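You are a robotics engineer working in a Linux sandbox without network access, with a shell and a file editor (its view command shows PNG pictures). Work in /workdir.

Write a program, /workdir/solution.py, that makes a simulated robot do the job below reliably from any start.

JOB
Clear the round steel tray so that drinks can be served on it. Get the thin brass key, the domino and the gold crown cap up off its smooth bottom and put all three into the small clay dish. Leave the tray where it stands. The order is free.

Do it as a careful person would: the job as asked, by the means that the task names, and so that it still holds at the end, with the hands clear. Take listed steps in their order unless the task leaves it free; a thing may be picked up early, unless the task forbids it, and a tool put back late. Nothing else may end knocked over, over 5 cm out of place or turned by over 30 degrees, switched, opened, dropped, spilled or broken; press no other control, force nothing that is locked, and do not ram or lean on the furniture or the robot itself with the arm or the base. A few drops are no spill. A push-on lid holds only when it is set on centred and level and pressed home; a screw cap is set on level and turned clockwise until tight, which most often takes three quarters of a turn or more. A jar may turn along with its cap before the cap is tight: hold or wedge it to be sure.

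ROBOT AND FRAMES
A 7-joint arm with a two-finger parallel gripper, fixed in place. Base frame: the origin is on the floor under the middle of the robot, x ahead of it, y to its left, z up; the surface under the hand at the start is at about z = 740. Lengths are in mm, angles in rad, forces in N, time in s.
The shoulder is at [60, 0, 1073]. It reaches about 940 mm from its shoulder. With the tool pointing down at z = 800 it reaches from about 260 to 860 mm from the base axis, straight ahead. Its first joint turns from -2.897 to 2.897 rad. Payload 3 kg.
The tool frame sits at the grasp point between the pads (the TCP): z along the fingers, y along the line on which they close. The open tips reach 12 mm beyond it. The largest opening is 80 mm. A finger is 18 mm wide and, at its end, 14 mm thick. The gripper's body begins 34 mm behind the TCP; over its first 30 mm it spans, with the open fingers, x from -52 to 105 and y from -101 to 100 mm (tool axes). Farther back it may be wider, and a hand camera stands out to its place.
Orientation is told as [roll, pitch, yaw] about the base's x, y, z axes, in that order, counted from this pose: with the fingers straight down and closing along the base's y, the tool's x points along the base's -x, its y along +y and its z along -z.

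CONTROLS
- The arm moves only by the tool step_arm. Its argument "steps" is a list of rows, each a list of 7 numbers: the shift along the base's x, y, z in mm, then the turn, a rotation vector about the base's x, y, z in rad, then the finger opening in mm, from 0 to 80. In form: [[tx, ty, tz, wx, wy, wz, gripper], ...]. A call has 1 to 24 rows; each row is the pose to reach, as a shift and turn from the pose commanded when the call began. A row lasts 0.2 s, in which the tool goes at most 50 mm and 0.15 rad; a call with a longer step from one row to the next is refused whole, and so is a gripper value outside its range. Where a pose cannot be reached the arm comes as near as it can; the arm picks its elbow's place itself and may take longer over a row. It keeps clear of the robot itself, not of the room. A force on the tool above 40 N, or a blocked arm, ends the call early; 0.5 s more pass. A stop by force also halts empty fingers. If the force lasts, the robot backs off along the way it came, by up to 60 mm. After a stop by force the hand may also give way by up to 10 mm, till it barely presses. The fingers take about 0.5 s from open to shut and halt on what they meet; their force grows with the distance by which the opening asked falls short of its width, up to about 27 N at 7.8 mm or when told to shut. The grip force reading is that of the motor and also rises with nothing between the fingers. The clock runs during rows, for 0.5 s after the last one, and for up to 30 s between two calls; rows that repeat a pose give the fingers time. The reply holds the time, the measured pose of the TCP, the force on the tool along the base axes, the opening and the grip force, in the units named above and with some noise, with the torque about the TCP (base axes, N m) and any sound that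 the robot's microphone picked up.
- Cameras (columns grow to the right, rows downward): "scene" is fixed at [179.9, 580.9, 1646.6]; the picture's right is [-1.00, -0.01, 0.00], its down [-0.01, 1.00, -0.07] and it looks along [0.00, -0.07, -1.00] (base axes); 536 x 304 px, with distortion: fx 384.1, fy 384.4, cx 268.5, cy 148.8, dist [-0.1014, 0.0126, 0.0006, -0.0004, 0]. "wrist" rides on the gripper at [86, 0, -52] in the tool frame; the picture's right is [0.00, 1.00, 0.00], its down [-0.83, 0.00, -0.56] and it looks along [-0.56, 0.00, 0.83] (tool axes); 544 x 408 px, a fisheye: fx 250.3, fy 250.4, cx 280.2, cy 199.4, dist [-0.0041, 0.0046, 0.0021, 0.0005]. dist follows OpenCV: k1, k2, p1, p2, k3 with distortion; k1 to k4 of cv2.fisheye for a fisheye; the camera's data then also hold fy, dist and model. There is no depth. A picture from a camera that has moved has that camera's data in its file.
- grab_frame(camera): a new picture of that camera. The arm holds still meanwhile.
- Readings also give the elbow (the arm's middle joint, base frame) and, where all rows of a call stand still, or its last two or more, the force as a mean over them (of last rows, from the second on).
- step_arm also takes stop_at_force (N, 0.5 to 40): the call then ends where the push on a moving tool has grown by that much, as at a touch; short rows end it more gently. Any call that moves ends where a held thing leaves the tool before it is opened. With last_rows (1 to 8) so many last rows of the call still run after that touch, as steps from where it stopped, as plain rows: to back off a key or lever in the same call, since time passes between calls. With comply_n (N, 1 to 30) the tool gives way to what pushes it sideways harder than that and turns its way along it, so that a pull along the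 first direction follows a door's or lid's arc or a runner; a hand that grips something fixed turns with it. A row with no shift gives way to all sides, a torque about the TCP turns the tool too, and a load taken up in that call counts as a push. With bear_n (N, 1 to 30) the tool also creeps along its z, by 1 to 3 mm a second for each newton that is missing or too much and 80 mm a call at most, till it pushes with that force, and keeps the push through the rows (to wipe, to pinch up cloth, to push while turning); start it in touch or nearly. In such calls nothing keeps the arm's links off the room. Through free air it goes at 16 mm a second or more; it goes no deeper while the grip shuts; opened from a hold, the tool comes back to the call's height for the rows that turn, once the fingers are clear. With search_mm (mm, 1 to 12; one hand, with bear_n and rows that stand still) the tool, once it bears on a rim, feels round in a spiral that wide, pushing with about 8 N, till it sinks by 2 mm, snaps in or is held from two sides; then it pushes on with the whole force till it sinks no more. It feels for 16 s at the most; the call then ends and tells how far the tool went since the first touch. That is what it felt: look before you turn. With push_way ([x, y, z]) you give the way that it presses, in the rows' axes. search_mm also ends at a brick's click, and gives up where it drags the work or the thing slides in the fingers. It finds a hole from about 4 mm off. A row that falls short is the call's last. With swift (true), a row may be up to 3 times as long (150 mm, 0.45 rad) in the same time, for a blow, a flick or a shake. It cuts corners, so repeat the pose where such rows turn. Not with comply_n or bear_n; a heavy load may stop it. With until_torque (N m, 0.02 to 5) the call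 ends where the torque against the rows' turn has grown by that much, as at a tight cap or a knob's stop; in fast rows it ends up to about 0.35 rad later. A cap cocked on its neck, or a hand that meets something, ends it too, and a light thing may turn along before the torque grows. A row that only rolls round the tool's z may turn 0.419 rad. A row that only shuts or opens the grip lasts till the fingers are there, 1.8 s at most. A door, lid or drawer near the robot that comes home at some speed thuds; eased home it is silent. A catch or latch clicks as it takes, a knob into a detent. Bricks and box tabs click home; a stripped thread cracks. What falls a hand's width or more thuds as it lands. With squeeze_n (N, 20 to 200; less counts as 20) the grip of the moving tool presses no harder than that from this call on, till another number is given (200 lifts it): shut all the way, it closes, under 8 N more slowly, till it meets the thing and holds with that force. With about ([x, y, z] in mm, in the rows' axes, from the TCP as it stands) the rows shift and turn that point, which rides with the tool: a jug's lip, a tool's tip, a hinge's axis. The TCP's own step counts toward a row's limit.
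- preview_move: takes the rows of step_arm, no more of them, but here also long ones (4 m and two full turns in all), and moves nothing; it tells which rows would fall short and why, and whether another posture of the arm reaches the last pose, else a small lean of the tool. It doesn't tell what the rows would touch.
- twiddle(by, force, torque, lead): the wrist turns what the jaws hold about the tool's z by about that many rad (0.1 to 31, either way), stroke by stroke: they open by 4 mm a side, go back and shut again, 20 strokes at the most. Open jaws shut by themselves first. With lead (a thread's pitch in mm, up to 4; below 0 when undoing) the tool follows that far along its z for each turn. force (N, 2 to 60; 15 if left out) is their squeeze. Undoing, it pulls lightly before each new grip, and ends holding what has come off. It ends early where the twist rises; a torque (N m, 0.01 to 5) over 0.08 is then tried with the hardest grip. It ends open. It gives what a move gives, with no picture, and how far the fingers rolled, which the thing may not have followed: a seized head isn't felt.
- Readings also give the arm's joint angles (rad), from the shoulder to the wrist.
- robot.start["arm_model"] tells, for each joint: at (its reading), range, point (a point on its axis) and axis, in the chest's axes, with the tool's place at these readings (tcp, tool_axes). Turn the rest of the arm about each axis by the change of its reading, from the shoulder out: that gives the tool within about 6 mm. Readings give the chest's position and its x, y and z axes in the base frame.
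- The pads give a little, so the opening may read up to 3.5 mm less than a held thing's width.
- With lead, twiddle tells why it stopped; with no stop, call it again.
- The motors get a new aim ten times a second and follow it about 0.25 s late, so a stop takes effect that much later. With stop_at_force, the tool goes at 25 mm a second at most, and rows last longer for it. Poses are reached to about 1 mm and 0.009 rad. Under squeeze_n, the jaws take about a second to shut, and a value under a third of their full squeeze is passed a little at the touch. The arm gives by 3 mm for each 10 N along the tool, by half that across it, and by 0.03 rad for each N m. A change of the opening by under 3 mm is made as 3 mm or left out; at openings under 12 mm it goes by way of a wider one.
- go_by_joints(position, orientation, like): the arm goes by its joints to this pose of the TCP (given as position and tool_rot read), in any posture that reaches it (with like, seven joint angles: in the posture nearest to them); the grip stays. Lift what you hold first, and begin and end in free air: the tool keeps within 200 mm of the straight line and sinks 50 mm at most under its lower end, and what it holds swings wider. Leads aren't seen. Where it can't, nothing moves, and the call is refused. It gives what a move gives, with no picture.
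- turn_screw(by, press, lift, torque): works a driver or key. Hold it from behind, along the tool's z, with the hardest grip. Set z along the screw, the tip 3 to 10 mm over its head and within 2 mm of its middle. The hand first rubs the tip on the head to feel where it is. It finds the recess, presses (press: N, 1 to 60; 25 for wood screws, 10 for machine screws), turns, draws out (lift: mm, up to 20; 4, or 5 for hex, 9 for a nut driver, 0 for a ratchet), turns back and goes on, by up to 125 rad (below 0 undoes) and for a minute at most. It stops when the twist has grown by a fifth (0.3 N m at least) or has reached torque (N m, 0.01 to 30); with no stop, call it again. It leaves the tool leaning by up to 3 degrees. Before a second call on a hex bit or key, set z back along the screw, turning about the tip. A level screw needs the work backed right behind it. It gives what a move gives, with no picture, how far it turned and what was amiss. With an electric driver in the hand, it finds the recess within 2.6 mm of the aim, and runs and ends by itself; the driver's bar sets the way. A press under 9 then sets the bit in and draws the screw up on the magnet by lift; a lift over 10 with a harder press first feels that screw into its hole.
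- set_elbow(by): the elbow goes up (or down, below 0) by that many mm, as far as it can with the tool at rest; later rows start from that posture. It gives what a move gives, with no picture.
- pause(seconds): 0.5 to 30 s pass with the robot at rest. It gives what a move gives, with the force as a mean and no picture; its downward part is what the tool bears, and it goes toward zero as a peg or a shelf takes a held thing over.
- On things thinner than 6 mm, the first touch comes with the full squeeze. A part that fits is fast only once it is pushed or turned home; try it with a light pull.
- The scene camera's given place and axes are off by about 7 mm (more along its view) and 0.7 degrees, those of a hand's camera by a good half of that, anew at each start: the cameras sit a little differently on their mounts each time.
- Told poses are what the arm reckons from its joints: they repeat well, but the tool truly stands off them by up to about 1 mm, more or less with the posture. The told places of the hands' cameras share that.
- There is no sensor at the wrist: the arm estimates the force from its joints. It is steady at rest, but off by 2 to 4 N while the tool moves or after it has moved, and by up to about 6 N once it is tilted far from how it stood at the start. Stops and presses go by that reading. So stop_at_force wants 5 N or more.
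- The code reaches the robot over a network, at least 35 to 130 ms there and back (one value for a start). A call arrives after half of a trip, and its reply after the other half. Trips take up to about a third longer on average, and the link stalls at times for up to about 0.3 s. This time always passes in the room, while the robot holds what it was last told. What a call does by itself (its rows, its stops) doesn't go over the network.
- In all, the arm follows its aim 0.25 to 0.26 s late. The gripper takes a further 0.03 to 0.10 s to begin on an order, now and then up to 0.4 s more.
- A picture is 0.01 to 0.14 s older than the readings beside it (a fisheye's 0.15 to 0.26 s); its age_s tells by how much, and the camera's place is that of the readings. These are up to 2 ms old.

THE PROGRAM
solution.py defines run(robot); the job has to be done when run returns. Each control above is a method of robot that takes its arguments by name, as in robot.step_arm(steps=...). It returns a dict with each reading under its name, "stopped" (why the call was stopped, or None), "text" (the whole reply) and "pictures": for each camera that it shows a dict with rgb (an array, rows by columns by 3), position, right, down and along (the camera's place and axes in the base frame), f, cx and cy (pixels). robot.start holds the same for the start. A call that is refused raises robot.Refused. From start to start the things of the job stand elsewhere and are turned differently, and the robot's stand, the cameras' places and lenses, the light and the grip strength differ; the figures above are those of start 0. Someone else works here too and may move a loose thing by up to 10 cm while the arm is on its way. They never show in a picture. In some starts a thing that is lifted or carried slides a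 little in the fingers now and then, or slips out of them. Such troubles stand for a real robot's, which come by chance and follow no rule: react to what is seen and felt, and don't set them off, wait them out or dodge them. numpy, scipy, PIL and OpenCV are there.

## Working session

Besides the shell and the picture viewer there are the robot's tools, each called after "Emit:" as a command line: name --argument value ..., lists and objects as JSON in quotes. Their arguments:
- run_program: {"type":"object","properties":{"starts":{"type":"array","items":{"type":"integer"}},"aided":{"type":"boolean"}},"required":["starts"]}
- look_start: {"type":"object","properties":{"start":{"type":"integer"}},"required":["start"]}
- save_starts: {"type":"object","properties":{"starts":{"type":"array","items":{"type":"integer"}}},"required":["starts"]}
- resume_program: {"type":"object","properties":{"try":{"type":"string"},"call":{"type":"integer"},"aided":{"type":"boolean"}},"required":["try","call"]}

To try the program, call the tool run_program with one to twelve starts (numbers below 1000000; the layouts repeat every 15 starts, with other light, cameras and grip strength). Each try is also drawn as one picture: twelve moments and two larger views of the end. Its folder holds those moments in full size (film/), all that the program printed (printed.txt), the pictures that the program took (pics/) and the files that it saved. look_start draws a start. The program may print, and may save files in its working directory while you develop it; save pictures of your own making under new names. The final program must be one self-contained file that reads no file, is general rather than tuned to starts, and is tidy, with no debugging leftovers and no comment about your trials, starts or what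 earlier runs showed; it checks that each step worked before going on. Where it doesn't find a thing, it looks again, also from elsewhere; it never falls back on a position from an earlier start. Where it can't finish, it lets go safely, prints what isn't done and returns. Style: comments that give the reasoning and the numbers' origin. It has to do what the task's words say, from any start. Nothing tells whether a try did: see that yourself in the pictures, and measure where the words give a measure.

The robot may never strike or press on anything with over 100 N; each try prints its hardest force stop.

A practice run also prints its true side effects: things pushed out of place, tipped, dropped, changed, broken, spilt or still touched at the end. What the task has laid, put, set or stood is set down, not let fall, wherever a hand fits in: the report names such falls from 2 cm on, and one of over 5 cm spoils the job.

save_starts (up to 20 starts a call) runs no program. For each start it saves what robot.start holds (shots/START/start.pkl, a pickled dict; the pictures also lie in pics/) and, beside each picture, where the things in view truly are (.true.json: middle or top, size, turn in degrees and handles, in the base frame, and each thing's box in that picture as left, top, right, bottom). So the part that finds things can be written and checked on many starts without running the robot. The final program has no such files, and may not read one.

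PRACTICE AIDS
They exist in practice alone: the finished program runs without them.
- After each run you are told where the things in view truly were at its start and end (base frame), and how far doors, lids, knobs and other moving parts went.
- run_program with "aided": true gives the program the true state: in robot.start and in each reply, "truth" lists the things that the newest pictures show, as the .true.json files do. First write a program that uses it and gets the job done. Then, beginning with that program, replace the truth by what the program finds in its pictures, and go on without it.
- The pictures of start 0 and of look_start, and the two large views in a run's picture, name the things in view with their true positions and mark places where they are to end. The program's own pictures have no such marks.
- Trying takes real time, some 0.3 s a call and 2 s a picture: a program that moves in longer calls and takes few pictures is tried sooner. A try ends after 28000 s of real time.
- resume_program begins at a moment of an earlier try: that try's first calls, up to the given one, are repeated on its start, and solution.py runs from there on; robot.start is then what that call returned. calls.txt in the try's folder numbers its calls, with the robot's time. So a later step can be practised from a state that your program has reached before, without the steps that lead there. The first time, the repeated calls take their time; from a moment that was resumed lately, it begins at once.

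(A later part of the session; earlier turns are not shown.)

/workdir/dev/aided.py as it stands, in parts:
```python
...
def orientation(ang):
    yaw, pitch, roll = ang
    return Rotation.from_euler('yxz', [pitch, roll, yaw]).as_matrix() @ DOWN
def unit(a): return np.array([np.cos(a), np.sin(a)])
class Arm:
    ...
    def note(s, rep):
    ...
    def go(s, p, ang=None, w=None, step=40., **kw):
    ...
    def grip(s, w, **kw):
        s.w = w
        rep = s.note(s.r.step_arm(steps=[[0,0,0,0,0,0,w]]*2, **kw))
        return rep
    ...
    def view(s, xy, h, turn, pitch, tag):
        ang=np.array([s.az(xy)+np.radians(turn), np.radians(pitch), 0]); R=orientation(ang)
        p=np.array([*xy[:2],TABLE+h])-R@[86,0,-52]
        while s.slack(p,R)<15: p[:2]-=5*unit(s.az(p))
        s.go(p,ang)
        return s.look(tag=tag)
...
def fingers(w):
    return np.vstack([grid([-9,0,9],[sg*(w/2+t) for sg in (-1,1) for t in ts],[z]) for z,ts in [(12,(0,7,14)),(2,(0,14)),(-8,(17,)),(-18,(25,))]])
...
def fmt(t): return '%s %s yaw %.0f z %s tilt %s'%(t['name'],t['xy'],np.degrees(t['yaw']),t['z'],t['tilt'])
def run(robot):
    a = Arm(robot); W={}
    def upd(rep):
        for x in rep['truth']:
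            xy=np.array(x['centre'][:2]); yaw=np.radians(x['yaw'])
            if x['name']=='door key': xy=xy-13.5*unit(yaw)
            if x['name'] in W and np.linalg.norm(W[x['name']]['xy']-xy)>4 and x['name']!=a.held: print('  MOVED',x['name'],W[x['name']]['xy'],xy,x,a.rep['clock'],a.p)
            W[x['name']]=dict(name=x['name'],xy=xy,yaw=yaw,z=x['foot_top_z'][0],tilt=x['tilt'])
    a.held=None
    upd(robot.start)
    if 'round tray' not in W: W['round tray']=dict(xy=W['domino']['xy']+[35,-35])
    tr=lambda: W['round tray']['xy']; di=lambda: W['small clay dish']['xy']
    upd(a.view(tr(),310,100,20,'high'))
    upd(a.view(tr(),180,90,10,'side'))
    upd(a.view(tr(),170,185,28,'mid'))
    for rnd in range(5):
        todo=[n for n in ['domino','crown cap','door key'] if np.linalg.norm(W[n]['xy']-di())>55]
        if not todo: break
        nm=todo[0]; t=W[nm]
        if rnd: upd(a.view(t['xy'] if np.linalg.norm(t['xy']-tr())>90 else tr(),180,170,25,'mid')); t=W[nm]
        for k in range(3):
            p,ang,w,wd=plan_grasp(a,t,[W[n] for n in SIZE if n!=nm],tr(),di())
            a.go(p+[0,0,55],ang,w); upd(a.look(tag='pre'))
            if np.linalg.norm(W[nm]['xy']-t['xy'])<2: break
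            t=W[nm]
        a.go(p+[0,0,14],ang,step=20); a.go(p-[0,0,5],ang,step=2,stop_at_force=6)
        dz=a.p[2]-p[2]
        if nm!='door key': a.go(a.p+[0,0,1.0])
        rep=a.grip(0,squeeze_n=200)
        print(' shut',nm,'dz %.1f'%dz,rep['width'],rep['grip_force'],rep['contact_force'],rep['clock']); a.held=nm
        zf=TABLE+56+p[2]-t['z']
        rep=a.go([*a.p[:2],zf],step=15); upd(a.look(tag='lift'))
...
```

Emit:
run_program --starts '[10,16,17,19,21,26]' --aided true

```text
start 10: the program crashed; ended at 57 s after 43 calls; force stops 0; side effects: none; picture: runs/006_start10/film.png
truly, at the start (base frame, mm): domino middle [210.0, 832.0, 749.0], turned 45.0 degrees; small clay dish middle [480.0, 474.0, 757.0], turned 16.0 degrees; crown cap middle [296.0, 819.0, 748.0], turned 45.0 degrees; door key middle [253.0, 748.0, 745.0], turned 45.0 degrees
truly, at the end (base frame, mm): domino middle [495.0, 495.0, 751.0], turned 49.0 degrees; small clay dish middle [480.0, 474.0, 757.0], turned 16.0 degrees; crown cap middle [261.0, 862.0, 748.0], turned -164.0 degrees; door key middle [253.0, 748.0, 745.0], turned 45.0 degrees; round tray middle [246.0, 797.0, 763.0], turned 45.0 degrees
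 grasp domino [209.54 830.33 761.69] [225.  21.  -6.] gaps [12.4   9.74 14.18]
 shut domino dz 0.2 20.7 40.1 [0.4, -0.6, 1.5] 20.0
 lifted 20.7 domino [210. 832.] yaw 45 z 795.0 tilt 0
 carried 20.7 domino [481. 475.] yaw 13 z 795.0 tilt 0
 place [494.64 492.3  763.69] [228.48  21.    -6.  ] gaps [ 6.31 20.    8.22]
 set dz 1.2 20.7
 now domino [495. 495.] yaw 49 z 746.0 tilt 0
 grasp crown cap [294.97 818.22 760.72] [240.  27.   3.] gaps [ 9.42  7.35 16.39]
  STOP 47.2 stopped in row 2: the held thing left the tool; the commanded pose is now the measured one [294.7, 818.1, 761.6] [-0.6, -0.5, -1.8] 0.0
 shut crown cap dz -0.1 0.0 29.9 [-0.6, -0.5, -1.8] 47.2
 lifted 0.0 crown cap [261. 862.] yaw -164 z 744.0 tilt 0
LOST crown cap 48.7
 now crown cap [261. 862.] yaw -164 z 744.0 tilt 0
Traceback (most recent call last):
  File "solution.py", line 152, in run
    p,ang,w,wd=plan_grasp(a,t,[W[n] for n in SIZE if n!=nm],tr(),di())
               ~~~~~~~~~~^^^^^^^^^^^^^^^^^^^^^^^^^^^^^^^^^^^^^^^^^^^^^
  File "solution.py", line 108, in plan_grasp
    print(' grasp',t['name'],best[1],np.degrees(best[2]),'gaps',np.array(best[5:]))
                             ~~~~^^^
TypeError: 'NoneType' object is not subscriptable

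start 16: the program ran to its end; ended at 92 s after 66 calls; force stops 0; side effects: none; picture: runs/006_start16/film.png
truly, at the start (base frame, mm): domino middle [43.0, 665.0, 749.0], turned 45.0 degrees; small clay dish middle [449.0, 396.0, 757.0], turned -158.0 degrees; crown cap middle [129.0, 652.0, 748.0], turned 45.0 degrees; door key middle [86.0, 581.0, 745.0], turned 45.0 degrees; round tray middle [79.0, 630.0, 763.0], turned 45.0 degrees
truly, at the end (base frame, mm): domino middle [430.0, 380.0, 751.0], turned 46.0 degrees; small clay dish middle [449.0, 396.0, 757.0], turned -158.0 degrees; crown cap middle [464.0, 406.0, 750.0], turned 31.0 degrees; door key middle [463.0, 410.0, 755.0], turned 46.0 degrees; round tray middle [79.0, 630.0, 763.0], turned 45.0 degrees
 grasp domino [ 43.26 664.74 757.66] [225.   0.  -3.] gaps [ 11.12   7.77 139.15]
 shut domino dz 0.0 21.4 21.9 [-0.1, 1.0, -2.6] 20.0
 lifted 21.4 domino [ 43. 665.] yaw 45 z 795.0 tilt 0
 carried 21.4 domino [449. 397.] yaw -1 z 795.0 tilt 0
 place [429.26 380.74 759.66] [225.5   0.   -3. ] gaps [ 6.01 20.   15.08]
 set dz 1.0 21.4
 now domino [429. 380.] yaw 46 z 746.0 tilt 0
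 grasp crown cap [128.82 651.82 756.45] [225.   3.   0.] gaps [  9.38   6.9  148.72]
 shut crown cap dz 0.1 32.8 21.1 [-0.1, -1.0, -0.6] 48.4
 lifted 32.8 crown cap [129. 651.] yaw 45 z 796.0 tilt 0
 carried 32.8 crown cap [449. 396.] yaw 7 z 795.0 tilt 0
 place [463.78 405.87 758.45] [210.5   3.    0. ] gaps [ 6.13  4.64 16.68]
 set dz 0.8 32.8
 now crown cap [464. 406.] yaw 31 z 746.0 tilt 0
 grasp door key [ 76.45 571.45 756.  ] [225.   0.   0.] gaps [  4.31   3.   223.2 ]
 shut door key dz 0.2 22.0 22.2 [0.7, -0.5, 0.2] 74.2
 lifted 22.0 door key [ 76.45 570.45] yaw 45 z 796.0 tilt 0
 carried 22.0 door key [448.51 396.53] yaw 2 z 793.0 tilt 4
 place [454. 401. 758.] [225.5   0.    0. ] gaps [ 7.99 -8.   17.01]
 set dz 9.3 22.0
 now door key [453.62 400.29] yaw 46 z 753.0 tilt 4

start 17: the program ran to its end; ended at 82 s after 61 calls; force stops 0; side effects: crown cap was let fall 3 cm into its place; picture: runs/006_start17/film.png
truly, at the start (base frame, mm): domino middle [173.0, 766.0, 749.0], turned 45.0 degrees; small clay dish middle [429.0, 566.0, 757.0], turned -55.0 degrees; crown cap middle [258.0, 753.0, 748.0], turned 45.0 degrees; door key middle [215.0, 682.0, 745.0], turned 45.0 degrees
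truly, at the end (base frame, mm): domino middle [408.0, 550.0, 751.0], turned 42.0 degrees; small clay dish middle [429.0, 566.0, 757.0], turned -55.0 degrees; crown cap middle [423.0, 579.0, 755.0], turned 4.0 degrees; door key middle [440.0, 586.0, 755.0], turned 41.0 degrees; round tray middle [208.0, 731.0, 763.0], turned 45.0 degrees
 grasp domino [173.26 765.74 757.66] [225.   0.  -3.] gaps [11.37  8.48 30.29]
 shut domino dz 0.1 21.2 37.7 [1.4, -1.2, -0.3] 20.5
 lifted 21.2 domino [173. 766.] yaw 45 z 794.0 tilt 0
 carried 21.2 domino [429. 567.] yaw 20 z 795.0 tilt 1
 place [409.24 550.73 759.66] [221.91   0.    -3.  ] gaps [ 6.28 20.   15.1 ]
 set dz 2.9 21.0
 now domino [409. 552.] yaw 42 z 746.0 tilt 0
 grasp crown cap [257.82 752.82 756.45] [225.   3.   0.] gaps [ 9.38  6.9  28.49]
 shut crown cap dz 0.5 32.5 38.0 [0.0, 0.1, 0.7] 47.4
 lifted 31.2 crown cap [258. 753.] yaw 45 z 792.0 tilt 2
  STOP 52.1 stopped in row 11: the held thing left the tool; the commanded pose is now the measured one [429.6, 566.6, 808.4] [0.5, -0.6, 0.6] 0.0
   go [429.   566.   808.45] [206.63   3.     0.  ] -> [ 0.6   0.6  -0.05] [-0.12 -0.36  0.06] F [0.5, -0.6, 0.6] w 0.0 t 52.1 stopped in row 11: the held thing left the tool; the commanded pose is
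 carried 0.0 crown cap [425. 580.] yaw 1 z 743.0 tilt 22
LOST crown cap 52.1
 now crown cap [425. 580.] yaw 1 z 743.0 tilt 22
 grasp door key [205.45 672.45 756.  ] [225.   0.   0.] gaps [  4.31   3.   109.05]
 shut door key dz 0.4 21.8 38.0 [0.4, -1.2, 1.0] 65.3
 lifted 21.8 door key [205.45 672.45] yaw 45 z 795.0 tilt 0
 carried 21.8 door key [428.57 567.73] yaw 23 z 795.0 tilt 0
 place [429. 576. 758.] [221.91   0.     0.  ] gaps [ 6.01 -5.   17.  ]
 set dz 15.2 21.8
 now door key [429.81 577.14] yaw 41 z 744.0 tilt 22

start 19: the program ran to its end; ended at 97 s after 66 calls; force stops 0; side effects: none; picture: runs/006_start19/film.png
truly, at the start (base frame, mm): domino middle [29.0, 651.0, 749.0], turned 45.0 degrees; small clay dish middle [321.0, 285.0, 757.0], turned 34.0 degrees; crown cap middle [115.0, 638.0, 748.0], turned 45.0 degrees; door key middle [72.0, 567.0, 745.0], turned 45.0 degrees; round tray middle [64.0, 616.0, 763.0], turned 45.0 degrees
truly, at the end (base frame, mm): round tray middle [65.0, 616.0, 763.0], turned 45.0 degrees
 grasp domino [ 29.26 650.74 757.66] [225.   0.  -3.] gaps [ 11.37   8.48 152.47]
 shut domino dz 0.6 21.3 30.9 [-0.8, -0.9, -0.3] 21.5
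 lifted 21.3 domino [ 29. 651.] yaw 45 z 794.0 tilt 0
 carried 21.3 domino [320. 285.] yaw 0 z 794.0 tilt 0
 place [336.27 304.75 759.66] [227.52   0.    -3.  ] gaps [ 6.23 20.   15.11]
 set dz 1.5 21.3
 now domino [337. 303.] yaw 48 z 746.0 tilt 0
 grasp crown cap [114.82 637.82 756.45] [225.   3.   0.] gaps [  9.28   5.91 163.52]
 shut crown cap dz 0.7 32.6 30.6 [0.1, -0.7, 0.1] 51.3
 lifted 32.6 crown cap [115. 637.] yaw 45 z 795.0 tilt 1
 carried 32.6 crown cap [320. 284.] yaw 8 z 794.0 tilt 1
 place [305.79 274.86 758.45] [212.52   3.     0.  ] gaps [ 5.24  3.17 16.68]
 set dz 1.0 32.6
 now crown cap [306. 274.] yaw 33 z 746.0 tilt 0
 grasp door key [ 62.45 557.45 756.  ] [225.   0.   0.] gaps [  4.3    2.86 237.03]
 shut door key dz 0.6 21.8 31.6 [-0.7, -0.2, 0.3] 77.7
 lifted 21.8 door key [ 62.45 557.45] yaw 45 z 796.0 tilt 0
 carried 21.8 door key [320.52 284.29] yaw 3 z 795.0 tilt 0
 place [321. 295. 758.] [227.52   0.     0.  ] gaps [ 5.63 -5.99 17.  ]
 set dz 10.4 21.8
 now door key [320.79 295.13] yaw 47 z 756.0 tilt 0

start 21: the program ran to its end; ended at 83 s after 66 calls; force stops 0; side effects: none; picture: runs/006_start21/film.png
truly, at the start (base frame, mm): domino middle [49.0, 600.0, 749.0], turned 45.0 degrees; small clay dish middle [257.0, 364.0, 757.0], turned -3.0 degrees; crown cap middle [134.0, 587.0, 748.0], turned 45.0 degrees; door key middle [92.0, 516.0, 745.0], turned 45.0 degrees; round tray middle [84.0, 565.0, 763.0], turned 45.0 degrees
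truly, at the end (base frame, mm): domino middle [273.0, 384.0, 751.0], turned 47.0 degrees; small clay dish middle [257.0, 364.0, 757.0], turned -3.0 degrees; crown cap middle [243.0, 354.0, 750.0], turned 31.0 degrees; door key middle [271.0, 373.0, 757.0], turned 47.0 degrees; round tray middle [84.0, 566.0, 763.0], turned 45.0 degrees
 grasp domino [ 49.26 599.74 757.66] [225.   0.  -3.] gaps [ 11.37   8.48 203.01]
 shut domino dz 0.1 21.2 33.0 [-0.6, -0.3, 1.8] 19.8
 lifted 21.2 domino [ 48. 599.] yaw 45 z 795.0 tilt 0
 carried 21.2 domino [258. 364.] yaw 16 z 794.0 tilt 0
 place [272.27 383.75 759.66] [226.58   0.    -3.  ] gaps [ 6.16 20.   15.09]
 set dz 1.4 21.2
 now domino [272. 384.] yaw 47 z 746.0 tilt 0
 grasp crown cap [133.82 586.82 756.45] [225.   3.   0.] gaps [  9.38   6.9  211.61]
 shut crown cap dz 0.1 32.5 32.5 [-0.7, 0.7, 0.2] 45.2
 lifted 32.5 crown cap [134. 587.] yaw 45 z 795.0 tilt 1
 carried 32.5 crown cap [258. 363.] yaw 23 z 795.0 tilt 1
 place [241.78 353.87 758.45] [211.58   3.     0.  ] gaps [ 5.    4.03 16.68]
 set dz 0.9 32.5
 now crown cap [243. 354.] yaw 31 z 746.0 tilt 0
 grasp door key [ 82.45 506.45 756.  ] [225.   0.   0.] gaps [  4.3    2.86 286.28]
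 shut door key dz 0.3 21.8 32.6 [-0.6, 0.2, 1.7] 68.4
 lifted 21.8 door key [ 82.62 506.29] yaw 46 z 795.0 tilt 0
 carried 21.8 door key [256.31 363.38] yaw 20 z 795.0 tilt 0
 place [262. 364. 758.] [226.58   0.     0.  ] gaps [10.42 -6.56 17.  ]
 set dz 10.3 21.8
 now door key [261.79 363.13] yaw 47 z 756.0 tilt 0

start 26: the program ran to its end; ended at 120 s after 88 calls; force stops 0; side effects: none; picture: runs/006_start26/film.png
truly, at the start (base frame, mm): domino middle [22.0, 573.0, 749.0], turned 45.0 degrees; small clay dish middle [406.0, 309.0, 757.0], turned 166.0 degrees; crown cap middle [108.0, 560.0, 748.0], turned 45.0 degrees; door key middle [65.0, 489.0, 745.0], turned 45.0 degrees; round tray middle [57.0, 538.0, 763.0], turned 45.0 degrees
truly, at the end (base frame, mm): domino middle [386.0, 295.0, 751.0], turned 41.0 degrees; small clay dish middle [406.0, 309.0, 757.0], turned 166.0 degrees; crown cap middle [414.0, 326.0, 750.0], turned 164.0 degrees; door key middle [416.0, 328.0, 756.0], turned 42.0 degrees; round tray middle [57.0, 539.0, 763.0], turned 45.0 degrees
easured one [385.0, 322.3, 808.4] [0.2, 1.5, 1.6] 0.0
   go [406. 309. 808.] [202.92   0.     0.  ] -> [-21.   13.3   0.4] [ 3.18  0.11 -0.17] F [0.2, 1.5, 1.6] w 0.0 t 60.9 stopped in row 18: the held thing left the tool; the commanded pose is
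 carried 0.0 crown cap [330. 362.] yaw 93 z 740.0 tilt 1
LOST crown cap 60.9
 now crown cap [330. 362.] yaw 93 z 740.0 tilt 0
 grasp crown cap [330. 362. 752.] [165.   0.   0.] gaps [ 11.75   7.13 338.28]
 shut crown cap dz 0.3 32.5 28.2 [-1.2, -0.2, 1.9] 81.7
 lifted 32.5 crown cap [330. 363.] yaw 93 z 794.0 tilt 1
 carried 32.5 crown cap [406. 310.] yaw 81 z 795.0 tilt 2
 place [416. 324. 758.] [236.77   0.     0.  ] gaps [ 6.04  3.48 17.  ]
  TEXT 90.2 ['out of reach, approached as far as the arm can: row 2 (row 2: joint 3, 7 at its end (1 is at the shoulder); short by 4.0 mm and 0.017 rad)']
 set dz 13.8 32.5
  TEXT 94.7 ['out of reach, approached as far as the arm can: row 4 (row 4: joint 3, 7 at its end (1 is at the shoulder); short by 4.0 mm and 0.035 rad)']
   go [358.42 279.54 826.53] [211.77  25.     0.  ] -> [27.38 22.76 -2.53] [ 11.78 -12.51   0.67] F [-1.5, 1.8, 2.3] w 40.5 t 94.7 None
 now crown cap [413. 325.] yaw 164 z 746.0 tilt 0
  TEXT 96.0 ['out of reach, approached as far as the arm can: row 2 (row 2: joint 3, 7 at its end (1 is at the shoulder); short by 19.0 mm and 0.035 rad)']
   go [ 47.59 482.83 836.53] [260.32  25.     0.  ] -> [ 286.81 -153.03   -8.83] [-31.27 -11.3    1.06] F [-1.9, 1.0, 0.1] w 40.5 t 96.0 None
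 grasp door key [ 55.45 479.45 756.  ] [225.   0.   0.] gaps [  4.3    2.86 312.69]
 shut door key dz 0.3 21.9 27.7 [0.0, 1.4, 0.9] 103.5
 lifted 21.9 door key [ 54.45 478.45] yaw 45 z 795.0 tilt 0
 carried 21.9 door key [406.53 309.94] yaw -4 z 796.0 tilt 0
 place [406. 319. 758.] [221.77   0.     0.  ] gaps [ 6.02 -8.   17.01]
 set dz 10.4 21.9
  TEXT 118.3 ['out of reach, approached as far as the arm can: row 4 (row 4: joint 3, 7 at its end (1 is at the shoulder); short by 12.0 mm and 0.105 rad)']
   go [358.42 279.54 826.53] [211.77  25.     0.  ] -> [19.78 16.26 -2.63] [  3.99 -10.33   0.11] F [-0.6, 0.4, 1.5] w 30.9 t 118.3 None
 now door key [405.97 318.97] yaw 42 z 753.0 tilt 4
  TEXT 119.5 ['out of reach, approached as far as the arm can: row 2 (row 2: joint 3, 7 at its end (1 is at the shoulder); short by 28.0 mm and 0.07 rad)']
   go [ 47.59 483.83 836.53] [260.32  25.     0.  ] -> [ 288.31 -163.93   -8.33] [-39.39  -9.19   0.66] F [-2.1, -0.3, 1.3] w 30.9 t 119.5 None
```

```bash
cd /workdir; python3 - <<'E'
s=open('dev/aided.py').read()
s=s[:s.index('def run(robot)')]
s+='''
def run(robot):
    a=Arm(robot)
    def cap(): return [x for x in a.rep['truth'] if x['name']=='crown cap'][0]
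    home=np.array([222.,658.])
    def trial(pitch,d,sq,lift):
        ang=np.radians([225,pitch,0]); R=orientation(ang); c=np.array(cap()['centre'][:2])
        corner=R@[-9,0,12]; fw=unit(ang[0]+np.pi)
        p=np.array([*(c-d*fw-corner[:2]),744-corner[2]])
        a.go([*a.p[:2],800]); a.go([*p[:2],800],ang,47); a.go(p+[0,0,8]); a.go(p-[0,0,4],ang,step=2,stop_at_force=6)
        dz=a.p[2]-p[2]
        if lift: a.go(a.p+[0,0,lift])
        r=a.grip(0,squeeze_n=sq); w0=r['width']; c0=cap(); f=r['contact_force']
        r=a.go(a.p+[0,0,20],step=10); c1=cap()
        print('pitch',pitch,'d',d,'sq',sq,'lift',lift,'dz %.1f'%dz,'w',w0,r['width'],r['grip_force'],'F',f,'fwd %.1f %.1f'%((c0['centre'][:2]-c)@fw,(c1['centre'][:2]-c)@fw),'z',c1['foot_top_z'],'tilt',c0['tilt'],c1['tilt'])
        if r['width']>20:
            q=a.p[:2]+home-c1['centre'][:2]
            a.go([*q,a.p[2]]); a.go([*q,p[2]-2],step=3,stop_at_force=6); a.go(a.p+[0,0,1]); a.grip(42)
    trial(0,9,20,0)
    for pitch in (27,15,36):
        for d in (0,2,4,6,-2,8,-4): trial(pitch,d,20,0)
    for d in (0,2,4,6): trial(27,d,20,1)
    for d in (0,2,4,6): trial(27,d,200,0)
'''
open('solution.py','w').write(s)
E
```

```text
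(no output)
```

Emit:
run_program --starts '[0]' --aided true

```text
start 0: the program ran to its end; ended at 385 s after 305 calls; force stops 0; side effects: round tray is still touched; picture: runs/007_start0/film.png
truly, at the start (base frame, mm): domino middle [167.0, 701.0, 749.0], turned 45.0 degrees; small clay dish middle [318.0, 429.0, 757.0], turned -106.0 degrees; crown cap middle [252.0, 688.0, 748.0], turned 45.0 degrees; door key middle [210.0, 617.0, 745.0], turned 45.0 degrees; round tray middle [202.0, 666.0, 763.0], turned 45.0 degrees
truly, at the end (base frame, mm): domino middle [167.0, 703.0, 749.0], turned 45.0 degrees; small clay dish middle [318.0, 429.0, 757.0], turned -106.0 degrees; crown cap middle [222.0, 659.0, 748.0], turned 47.0 degrees; door key middle [210.0, 618.0, 745.0], turned 44.0 degrees; round tray middle [202.0, 668.0, 763.0], turned 45.0 degrees
 0.6 w 28.8 28.8 16.0 F [-0.2, 0.0, -1.8] fwd -2.1 -2.8 z [763.0, 771.0] tilt 0 0
pitch 15 d 0 sq 20 lift 0 dz 0.7 w 31.0 30.2 14.4 F [-0.2, -0.8, -0.6] fwd 0.0 -2.1 z [763.0, 771.0] tilt 0 1
pitch 15 d 2 sq 20 lift 0 dz 0.7 w 31.7 31.7 16.2 F [0.7, -1.3, -1.9] fwd 0.0 -0.7 z [763.0, 771.0] tilt 0 0
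pitch 15 d 4 sq 20 lift 0 dz 0.8 w 32.8 32.8 16.3 F [-1.4, -1.3, -0.7] fwd 0.0 0.0 z [764.0, 772.0] tilt 0 0
pitch 15 d 6 sq 20 lift 0 dz 0.8 w 32.8 32.8 16.3 F [-1.6, -0.8, -1.5] fwd -0.7 -0.7 z [764.0, 771.0] tilt 0 0
pitch 15 d -2 sq 20 lift 0 dz 0.8 w 29.5 29.5 16.2 F [0.1, -0.2, 0.0] fwd -1.4 -1.4 z [764.0, 771.0] tilt 0 0
pitch 15 d 8 sq 20 lift 0 dz 0.8 w 32.8 32.8 15.7 F [-1.2, -0.4, -1.1] fwd 0.0 -1.4 z [764.0, 772.0] tilt 0 0
pitch 15 d -4 sq 20 lift 0 dz 0.9 w 29.2 29.2 15.8 F [-0.6, -1.6, -1.9] fwd 0.0 0.7 z [764.0, 771.0] tilt 0 0
pitch 36 d 0 sq 20 lift 0 dz 0.6 w 29.9 29.2 16.0 F [-0.4, -2.3, 1.5] fwd -2.1 -3.5 z [762.0, 769.0] tilt 0 0
pitch 36 d 2 sq 20 lift 0 dz 0.7 w 30.2 28.8 14.5 F [-0.9, -1.6, 0.8] fwd -2.1 -5.7 z [760.0, 768.0] tilt 0 0
pitch 36 d 4 sq 20 lift 0 dz 0.6 w 32.8 32.8 16.5 F [-1.3, -1.2, -1.7] fwd 0.0 0.0 z [764.0, 772.0] tilt 0 0
pitch 36 d 6 sq 20 lift 0 dz 0.5 w 32.8 32.8 16.1 F [-0.3, -1.4, -1.1] fwd 0.0 0.0 z [764.0, 772.0] tilt 0 0
pitch 36 d -2 sq 20 lift 0 dz 0.5 w 29.2 29.2 16.2 F [-0.3, -1.7, 1.6] fwd -3.5 -3.5 z [763.0, 771.0] tilt 0 0
pitch 36 d 8 sq 20 lift 0 dz 0.4 w 32.4 32.4 16.1 F [-0.5, -2.0, -2.0] fwd 0.0 0.0 z [764.0, 772.0] tilt 0 0
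pitch 36 d -4 sq 20 lift 0 dz 0.4 w 29.2 29.2 16.0 F [-0.3, -1.3, 1.0] fwd -1.4 -2.1 z [763.0, 771.0] tilt 0 0
pitch 27 d 0 sq 20 lift 1 dz 0.8 w 29.2 29.2 15.9 F [-1.2, -2.3, 2.0] fwd -2.1 -2.8 z [763.0, 771.0] tilt 0 0
pitch 27 d 2 sq 20 lift 1 dz 0.6 w 29.9 28.8 15.6 F [0.6, -1.0, 1.9] fwd -2.8 -4.9 z [760.0, 768.0] tilt 0 0
pitch 27 d 4 sq 20 lift 1 dz 0.7 w 29.9 28.8 15.7 F [1.3, -2.2, 2.4] fwd -4.9 -7.1 z [761.0, 768.0] tilt 0 0
pitch 27 d 6 sq 20 lift 1 dz 0.7 w 32.4 32.4 16.4 F [-1.3, -0.3, -0.6] fwd 0.0 0.7 z [763.0, 771.0] tilt 0 0
pitch 27 d 0 sq 200 lift 0 dz 0.5 w 29.2 29.2 26.5 F [-1.9, -1.4, 3.2] fwd -2.8 -3.5 z [762.0, 770.0] tilt 0 0
pitch 27 d 2 sq 200 lift 0 dz 0.6 w 29.2 29.2 27.0 F [-0.4, -0.4, 2.7] fwd -4.2 -4.9 z [762.0, 770.0] tilt 0 0
pitch 27 d 4 sq 200 lift 0 dz 0.5 w 32.4 32.4 27.2 F [-0.2, -2.5, -0.3] fwd 0.0 -0.7 z [763.0, 772.0] tilt 1 1
pitch 27 d 6 sq 200 lift 0 dz 0.8 w 32.4 32.4 27.3 F [-0.4, -1.9, -0.9] fwd 0.0 0.0 z [763.0, 771.0] tilt 0 0
```

```bash
cd /workdir; cut -c1-170 runs/007_start0/printed.txt | head -20
```

```text
pitch 0 d 9 sq 20 lift 0 dz 0.6 w 32.8 32.8 16.2 F [-0.9, 0.2, -1.3] fwd 0.0 0.7 z [763.0, 771.0] tilt 0 0
pitch 27 d 0 sq 20 lift 0 dz 0.7 w 29.9 29.2 14.1 F [-0.1, -1.2, 2.0] fwd -1.4 -4.2 z [761.0, 769.0] tilt 0 0
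pitch 27 d 2 sq 20 lift 0 dz 0.8 w 29.9 28.8 14.7 F [0.9, -0.9, 2.9] fwd -3.5 -5.7 z [761.0, 769.0] tilt 0 0
pitch 27 d 4 sq 20 lift 0 dz 0.6 w 32.8 33.8 0.1 F [-1.2, -1.2, 0.1] fwd 0.0 0.0 z [764.0, 772.0] tilt 0 0
pitch 27 d 6 sq 20 lift 0 dz 0.6 w 32.8 32.8 16.6 F [-0.8, -0.3, -1.1] fwd 0.0 0.0 z [764.0, 772.0] tilt 0 0
pitch 27 d -2 sq 20 lift 0 dz 0.7 w 29.2 29.2 16.0 F [0.4, -0.9, 1.4] fwd -1.4 -1.4 z [763.0, 770.0] tilt 0 0
pitch 27 d 8 sq 20 lift 0 dz 0.6 w 32.4 32.4 16.1 F [0.0, -1.1, -0.5] fwd 0.0 0.0 z [764.0, 771.0] tilt 0 0
pitch 27 d -4 sq 20 lift 0 dz 0.6 w 28.8 28.8 16.0 F [-0.2, 0.0, -1.8] fwd -2.1 -2.8 z [763.0, 771.0] tilt 0 0
pitch 15 d 0 sq 20 lift 0 dz 0.7 w 31.0 30.2 14.4 F [-0.2, -0.8, -0.6] fwd 0.0 -2.1 z [763.0, 771.0] tilt 0 1
pitch 15 d 2 sq 20 lift 0 dz 0.7 w 31.7 31.7 16.2 F [0.7, -1.3, -1.9] fwd 0.0 -0.7 z [763.0, 771.0] tilt 0 0
pitch 15 d 4 sq 20 lift 0 dz 0.8 w 32.8 32.8 16.3 F [-1.4, -1.3, -0.7] fwd 0.0 0.0 z [764.0, 772.0] tilt 0 0
pitch 15 d 6 sq 20 lift 0 dz 0.8 w 32.8 32.8 16.3 F [-1.6, -0.8, -1.5] fwd -0.7 -0.7 z [764.0, 771.0] tilt 0 0
pitch 15 d -2 sq 20 lift 0 dz 0.8 w 29.5 29.5 16.2 F [0.1, -0.2, 0.0] fwd -1.4 -1.4 z [764.0, 771.0] tilt 0 0
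pitch 15 d 8 sq 20 lift 0 dz 0.8 w 32.8 32.8 15.7 F [-1.2, -0.4, -1.1] fwd 0.0 -1.4 z [764.0, 772.0] tilt 0 0
pitch 15 d -4 sq 20 lift 0 dz 0.9 w 29.2 29.2 15.8 F [-0.6, -1.6, -1.9] fwd 0.0 0.7 z [764.0, 771.0] tilt 0 0
pitch 36 d 0 sq 20 lift 0 dz 0.6 w 29.9 29.2 16.0 F [-0.4, -2.3, 1.5] fwd -2.1 -3.5 z [762.0, 769.0] tilt 0 0
pitch 36 d 2 sq 20 lift 0 dz 0.7 w 30.2 28.8 14.5 F [-0.9, -1.6, 0.8] fwd -2.1 -5.7 z [760.0, 768.0] tilt 0 0
pitch 36 d 4 sq 20 lift 0 dz 0.6 w 32.8 32.8 16.5 F [-1.3, -1.2, -1.7] fwd 0.0 0.0 z [764.0, 772.0] tilt 0 0
pitch 36 d 6 sq 20 lift 0 dz 0.5 w 32.8 32.8 16.1 F [-0.3, -1.4, -1.1] fwd 0.0 0.0 z [764.0, 772.0] tilt 0 0
pitch 36 d -2 sq 20 lift 0 dz 0.5 w 29.2 29.2 16.2 F [-0.3, -1.7, 1.6] fwd -3.5 -3.5 z [763.0, 771.0] tilt 0 0
```

```bash
cd /workdir; python3 - <<'E'
s=open('dev/aided.py').read()
s=s[:s.index('def run(robot)')]
s+='''
def run(robot):
    a=Arm(robot)
    def get(nm):
        x=dict([x for x in a.rep['truth'] if x['name']==nm][0]); x['c']=np.array(x['centre'][:2])-(13.5*unit(np.radians(x['yaw'])) if nm=='door key' else 0); return x
    def trial(nm,pitch,d,sq,home,w,roll=0):
        ang=np.radians([225 if nm=='crown cap' else get(nm)['yaw']+180,pitch,roll]); R=orientation(ang); c=get(nm)['c']
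        corner=R@[-9,0,12]; fw=unit(ang[0]+np.pi)
        p=np.array([*(c-d*fw-corner[:2]),744-(fingers(w)@R.T)[:,2].min()])
        a.go([*a.p[:2],800]); a.go([*p[:2],800],ang,w); a.go(p+[0,0,8]); a.go(p-[0,0,4],ang,step=2,stop_at_force=6)
        dz=a.p[2]-p[2]
        r=a.grip(0,squeeze_n=sq); w0=r['width']; c0=get(nm); f=r['contact_force']
        r=a.go(a.p+[0,0,20],step=10); c1=get(nm)
        print(nm[-3:],'pitch',pitch,roll,'d',d,'sq',sq,'dz %.1f'%dz,'w',w0,r['width'],r['grip_force'],'fwd %.1f %.1f'%((c0['c']-c)@fw,(c1['c']-c)@fw),'z',c1['foot_top_z'],'tilt',c0['tilt'],c1['tilt'])
        if r['width']>15:
            q=a.p[:2]+home-c1['c']
            a.go([*q,a.p[2]]); a.go([*q,p[2]-2],step=3,stop_at_force=6); a.go(a.p+[0,0,1]); a.grip(w-4)
    home=np.array([222.,662.])
    for pitch,ds in ((27,(7,9,11,13)),(36,(5,7,9,11,13)),(45,(5,7,9)),(15,(9,11,13)),(0,(4,6,12,14))):
        for d in ds: trial('crown cap',pitch,d,20,home,47)
    for roll in (3,-6): trial('crown cap',27,7,20,home,47,roll)
    trial('crown cap',0,9,20,np.array([252.,700]),47)
    for pitch in (0,6,12,18,25,32):
        trial('door key',pitch,5,20,np.array([205.,645]),35)
'''
open('solution.py','w').write(s)
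E
```

```text
(no output)
```

Emit:
run_program --starts '[0]' --aided true

```text
start 0: the program ran to its end; ended at 320 s after 249 calls; force stops 0; side effects: cellar key is still touched; picture: runs/008_start0/film.png
truly, at the start (base frame, mm): domino middle [167.0, 701.0, 749.0], turned 45.0 degrees; small clay dish middle [318.0, 429.0, 757.0], turned -106.0 degrees; crown cap middle [252.0, 688.0, 748.0], turned 45.0 degrees; door key middle [210.0, 617.0, 745.0], turned 45.0 degrees; round tray middle [202.0, 666.0, 763.0], turned 45.0 degrees
truly, at the end (base frame, mm): domino middle [161.0, 711.0, 749.0], turned 46.0 degrees; small clay dish middle [318.0, 429.0, 757.0], turned -106.0 degrees; crown cap middle [252.0, 701.0, 748.0], turned -81.0 degrees; door key middle [215.0, 657.0, 766.0], turned 50.0 degrees; round tray middle [196.0, 677.0, 763.0], turned 46.0 degrees
 2: the held thing left the tool; the commanded pose is now the measured one [216.0, 655.7, 781.0] [-1.1, -2.3, -0.8] 1.4
   go [215.9 655.4 784.1] [224.82  44.81   0.08] -> [ 0.1  0.3 -3.1] [ 0.11  0.   -0.  ] F [-1.1, -2.3, -0.8] w 1.4 t 136.9 stopped in row 2: the held thing left the tool; the commanded pose is 
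cap pitch 45 0 d 7 sq 20 dz 5.1 w 28.4 1.4 0.0 fwd 0.0 6.4 z [744.0, 752.0] tilt 0 0
cap pitch 45 0 d 9 sq 20 dz 4.9 w 0.0 0.0 6.8 fwd 19.1 19.1 z [744.0, 752.0] tilt 0 0
cap pitch 15 0 d 9 sq 20 dz 0.7 w 31.3 31.3 15.4 fwd 0.0 0.0 z [764.0, 772.0] tilt 0 0
  STOP 153.1 stopped in row 1: the held thing left the tool; the commanded pose is now the measured one [218.9, 659.9, 777.9] [-0.6, -1.4, -1.2] 11.2
cap pitch 15 0 d 11 sq 20 dz 0.6 w 31.3 31.3 16.4 fwd 1.4 0.0 z [764.0, 771.0] tilt 0 0
cap pitch 15 0 d 13 sq 20 dz 0.7 w 31.0 31.0 16.1 fwd 0.0 0.0 z [763.0, 771.0] tilt 1 1
cap pitch 0 0 d 4 sq 20 dz 0.6 w 32.8 32.8 16.5 fwd 0.0 0.0 z [764.0, 771.0] tilt 0 0
cap pitch 0 0 d 6 sq 20 dz 0.9 w 32.8 32.8 16.1 fwd 0.0 0.0 z [764.0, 771.0] tilt 0 0
cap pitch 0 0 d 12 sq 20 dz 0.7 w 32.4 32.4 16.2 fwd 0.0 0.0 z [763.0, 771.0] tilt 0 0
cap pitch 0 0 d 14 sq 20 dz 0.8 w 32.0 32.0 16.6 fwd 0.0 0.0 z [764.0, 771.0] tilt 0 0
cap pitch 27 3 d 7 sq 20 dz 0.6 w 29.9 29.9 16.3 fwd 1.4 1.4 z [763.0, 775.0] tilt 6 6
cap pitch 27 -6 d 7 sq 20 dz 1.1 w 0.0 0.0 4.6 fwd 12.7 12.7 z [744.0, 752.0] tilt 0 0
cap pitch 0 0 d 9 sq 20 dz 0.7 w 32.8 32.8 15.9 fwd -0.7 -0.7 z [763.0, 771.0] tilt 0 0
key pitch 0 0 d 5 sq 20 dz 0.6 w 22.0 22.0 16.5 fwd 0.7 0.0 z [763.0, 766.0] tilt 0 0
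key pitch 6 0 d 5 sq 20 dz 0.6 w 22.0 22.0 18.0 fwd 0.0 0.0 z [764.0, 766.0] tilt 0 0
   go [206.9 646.9 800. ] [229.19   6.13   0.  ] -> [ 0.3 -1.  -2.3] [-0.02 -0.11  0.23] F [-0.3, -1.4, -0.7] w 31.0 t 290.7 None
  STOP 297.2 stopped in row 2: the held thing left the tool; the commanded pose is now the measured one [206.1, 646.8, 773.6] [0.2, -0.2, -1.8] 4.3
   go [206.2 646.6 778.2] [227.84  11.97  -0.11] -> [-0.1  0.2 -4.6] [-0.07 -0.17  0.34] F [0.2, -0.2, -1.8] w 4.3 t 297.2 stopped in row 2: the held thing left the tool; the commanded pose is 
key pitch 12 0 d 5 sq 20 dz 0.6 w 22.0 4.3 0.0 fwd 0.0 0.0 z [744.0, 746.0] tilt 0 0
key pitch 18 0 d 5 sq 20 dz 0.7 w 13.3 13.3 17.1 fwd 0.7 0.7 z [764.0, 766.0] tilt 0 0
key pitch 25 0 d 5 sq 20 dz 0.7 w 13.0 13.0 16.1 fwd 0.0 -0.1 z [763.0, 766.0] tilt 0 0
key pitch 32 0 d 5 sq 20 dz 0.6 w 13.3 13.3 16.8 fwd 0.8 0.8 z [764.0, 767.0] tilt 0 0
```

```bash
cd /workdir; cut -c1-150 runs/008_start0/printed.txt | head -8
```

```text
cap pitch 27 0 d 7 sq 20 dz 0.5 w 0.0 0.0 7.1 fwd 23.3 23.3 z [744.0, 752.0] tilt 0 0
cap pitch 27 0 d 9 sq 20 dz 0.9 w 28.8 28.8 16.2 fwd 2.1 2.1 z [763.0, 771.0] tilt 0 0
cap pitch 27 0 d 11 sq 20 dz 0.7 w 29.2 29.5 0.5 fwd 0.7 0.0 z [763.0, 771.0] tilt 0 1
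cap pitch 27 0 d 13 sq 20 dz 0.7 w 28.8 28.8 16.4 fwd 0.7 0.0 z [764.0, 771.0] tilt 0 0
cap pitch 36 0 d 5 sq 20 dz 0.7 w 29.2 29.2 16.1 fwd 2.1 1.4 z [763.0, 771.0] tilt 0 0
cap pitch 36 0 d 7 sq 20 dz 0.6 w 29.5 29.5 15.7 fwd 0.7 0.0 z [764.0, 771.0] tilt 0 0
cap pitch 36 0 d 9 sq 20 dz 0.6 w 29.2 29.2 16.8 fwd -0.7 -0.7 z [763.0, 771.0] tilt 0 0
cap pitch 36 0 d 11 sq 20 dz 0.5 w 28.8 28.8 18.3 fwd 0.0 0.0 z [764.0, 772.0] tilt 0 0
```

```bash
cd /workdir; cut -c1-150 runs/008_start0/printed.txt | sed -n 9,16p; ls runs/008_start0/film; python3 - <<'E'
import cv2, numpy as np, glob
fs=sorted(glob.glob('runs/003_start0/pics/0*_wrist.png'))
a=cv2.imread('runs/003_start0/pics/021_wrist.png')[250:370,190:370]
b=cv2.imread(sorted(glob.glob('runs/005_start10/pics/0*_wrist.png'))[10])[230:350,190:370]
c=cv2.imread('runs/005_start10/pics/'+sorted([f.split('/')[-1] for f in glob.glob('runs/005_start10/pics/0*_wrist.png')])[1])[250:370,100:280]
d=cv2.imread('runs/005_start10/pics/'+sorted([f.split('/')[-1] for f in glob.glob('runs/005_start10/pics/0*_wrist.png')])[1])[250:370,300:480]
ims=[(255*(cv2.resize(x,None,fx=4,fy=4,interpolation=cv2.INTER_CUBIC)/255.)**0.6).astype(np.uint8) for x in (a,b,c,d)]
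cv2.imwrite('m.png',np.vstack([np.hstack(ims[:2]),np.hstack(ims[2:])]))
E
```

```text
cap pitch 36 0 d 13 sq 20 dz 0.5 w 28.4 28.4 18.3 fwd 0.0 0.0 z [763.0, 771.0] tilt 1 1
cap pitch 45 0 d 5 sq 20 dz 4.5 w 28.4 28.4 16.2 fwd 0.0 0.7 z [764.0, 771.0] tilt 0 0
  STOP 136.9 stopped in row 2: the held thing left the tool; the commanded pose is now the measured one [216.0, 655.7, 781.0] [-1.1, -2.3, -0.8] 1.4
   go [215.9 655.4 784.1] [224.82  44.81   0.08] -> [ 0.1  0.3 -3.1] [ 0.11  0.   -0.  ] F [-1.1, -2.3, -0.8] w 1.4 t 136.9 stopped in row 2: the held
cap pitch 45 0 d 7 sq 20 dz 5.1 w 28.4 1.4 0.0 fwd 0.0 6.4 z [744.0, 752.0] tilt 0 0
cap pitch 45 0 d 9 sq 20 dz 4.9 w 0.0 0.0 6.8 fwd 19.1 19.1 z [744.0, 752.0] tilt 0 0
cap pitch 15 0 d 9 sq 20 dz 0.7 w 31.3 31.3 15.4 fwd 0.0 0.0 z [764.0, 772.0] tilt 0 0
  STOP 153.1 stopped in row 1: the held thing left the tool; the commanded pose is now the measured one [218.9, 659.9, 777.9] [-0.6, -1.4, -1.2] 11.2
00_0s.png
01_22s.png
02_39s.png
03_62s.png
04_80s.png
05_104s.png
06_124s.png
07_155s.png
08_182s.png
09_228s.png
10_270s.png
11_320s.png
```

View /workdir/m.png

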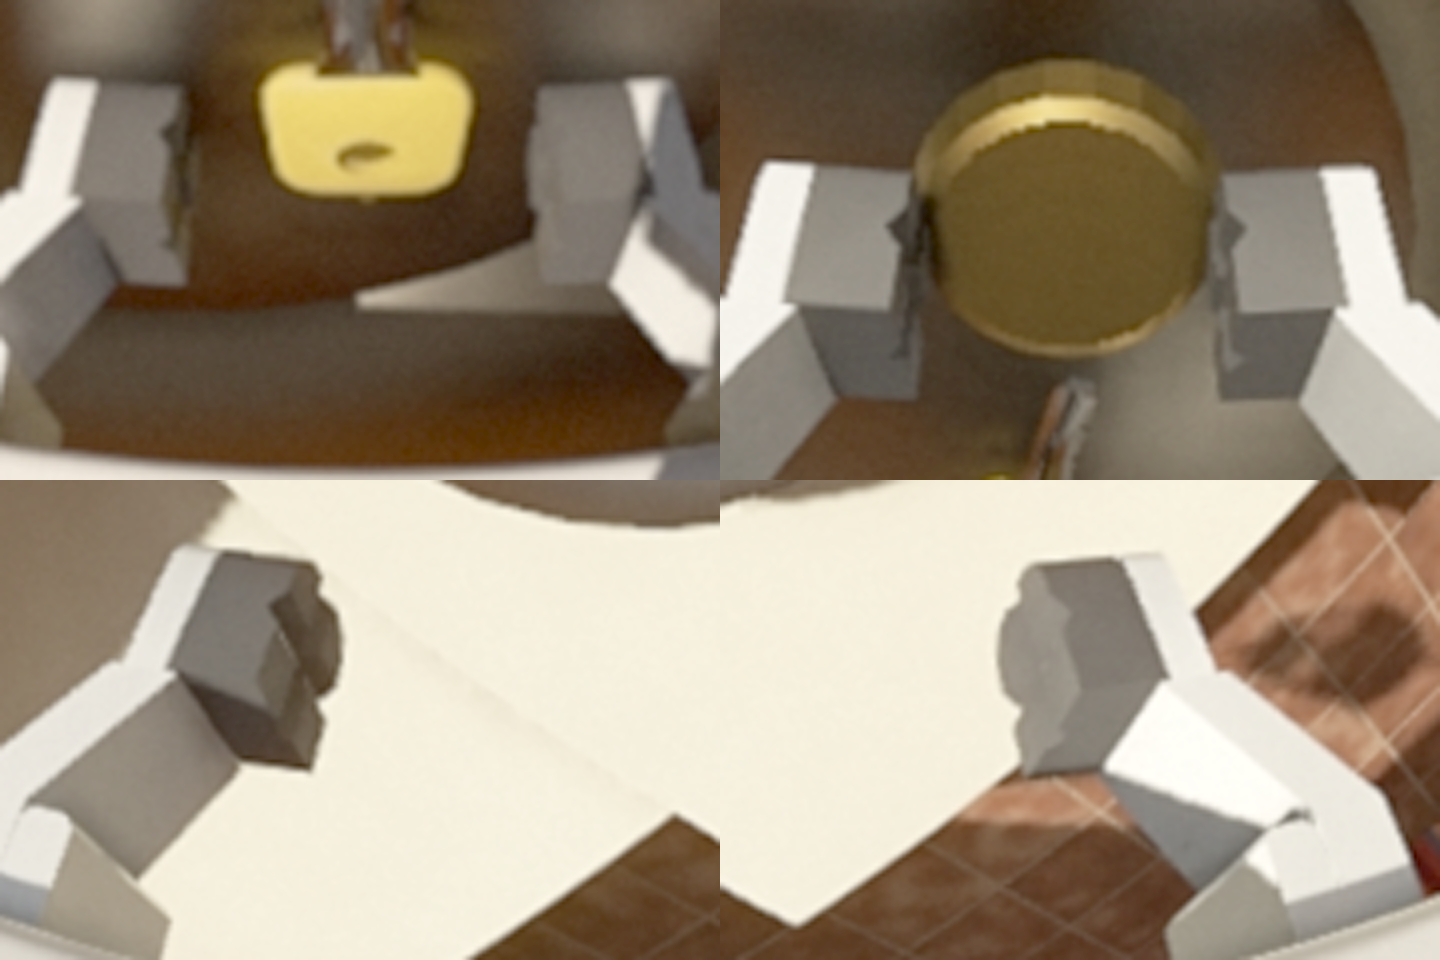

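```bash
cd /workdir; python3 - <<'E'
s=open('dev/aided.py').read()
s=s[:s.index('def run(robot)')]
s+='''
def run(robot):
    a=Arm(robot)
    def get(nm):
        x=dict([x for x in a.rep['truth'] if x['name']==nm][0]); x['c']=np.array(x['centre'][:2])-(13.5*unit(np.radians(x['yaw'])) if nm=='door key' else 0); return x
    def drag(nm,pitch,shift,press,yaw=240):
        ang=np.radians([yaw,pitch,0]); R=orientation(ang); t=get(nm); c=t['c']; tr=get('round tray')['c']
        corner=R@[-9 if pitch else 0,0,12]
        p=np.array([*(c-corner[:2]),t['foot_top_z'][1]-corner[2]])
        a.go([*a.p[:2],800]); a.go([*p[:2],800],ang,0); a.go(p+[0,0,8]); a.go(p-[0,0,4],ang,step=2,stop_at_force=6)
        dz=a.p[2]-p[2]; z=a.p[2]; f0=a.rep['contact_force']
        rows=[[0,0,-press,0,0,0,0]]+[[shift[0]*k/8,shift[1]*k/8,-press,0,0,0,0] for k in range(1,9)]
        r=a.note(robot.step_arm(steps=rows))
        f=r['contact_force']; z1=a.p[2]-z
        a.go(a.p+[0,0,15]); t1=get(nm)
        print(nm[-3:],'pitch',pitch,'press',press,'dz %.1f %.1f'%(dz,z1),'asked',shift,'got',t1['c']-c,'turn',t1['yaw']-t['yaw'],'tray',get('round tray')['c']-tr,'F',f0,f)
    a.view([202,666],200,150,20,'x')
    for pitch,press in ((0,1),(25,0.5),(25,1),(25,2),(35,1.5)):
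        drag('crown cap',pitch,(-30,-20),press); drag('crown cap',pitch,(28,18),press)
    for pitch,press in ((0,1),(25,1),(25,2)):
        drag('domino',pitch,(20,-30),press); drag('domino',pitch,(-18,28),press)
    for pitch,press in ((0,1),(20,1),(20,2)):
        drag('door key',pitch,(0,30),press); drag('door key',pitch,(0,-28),press)
'''
open('solution.py','w').write(s)
E
```

```text
(no output)
```

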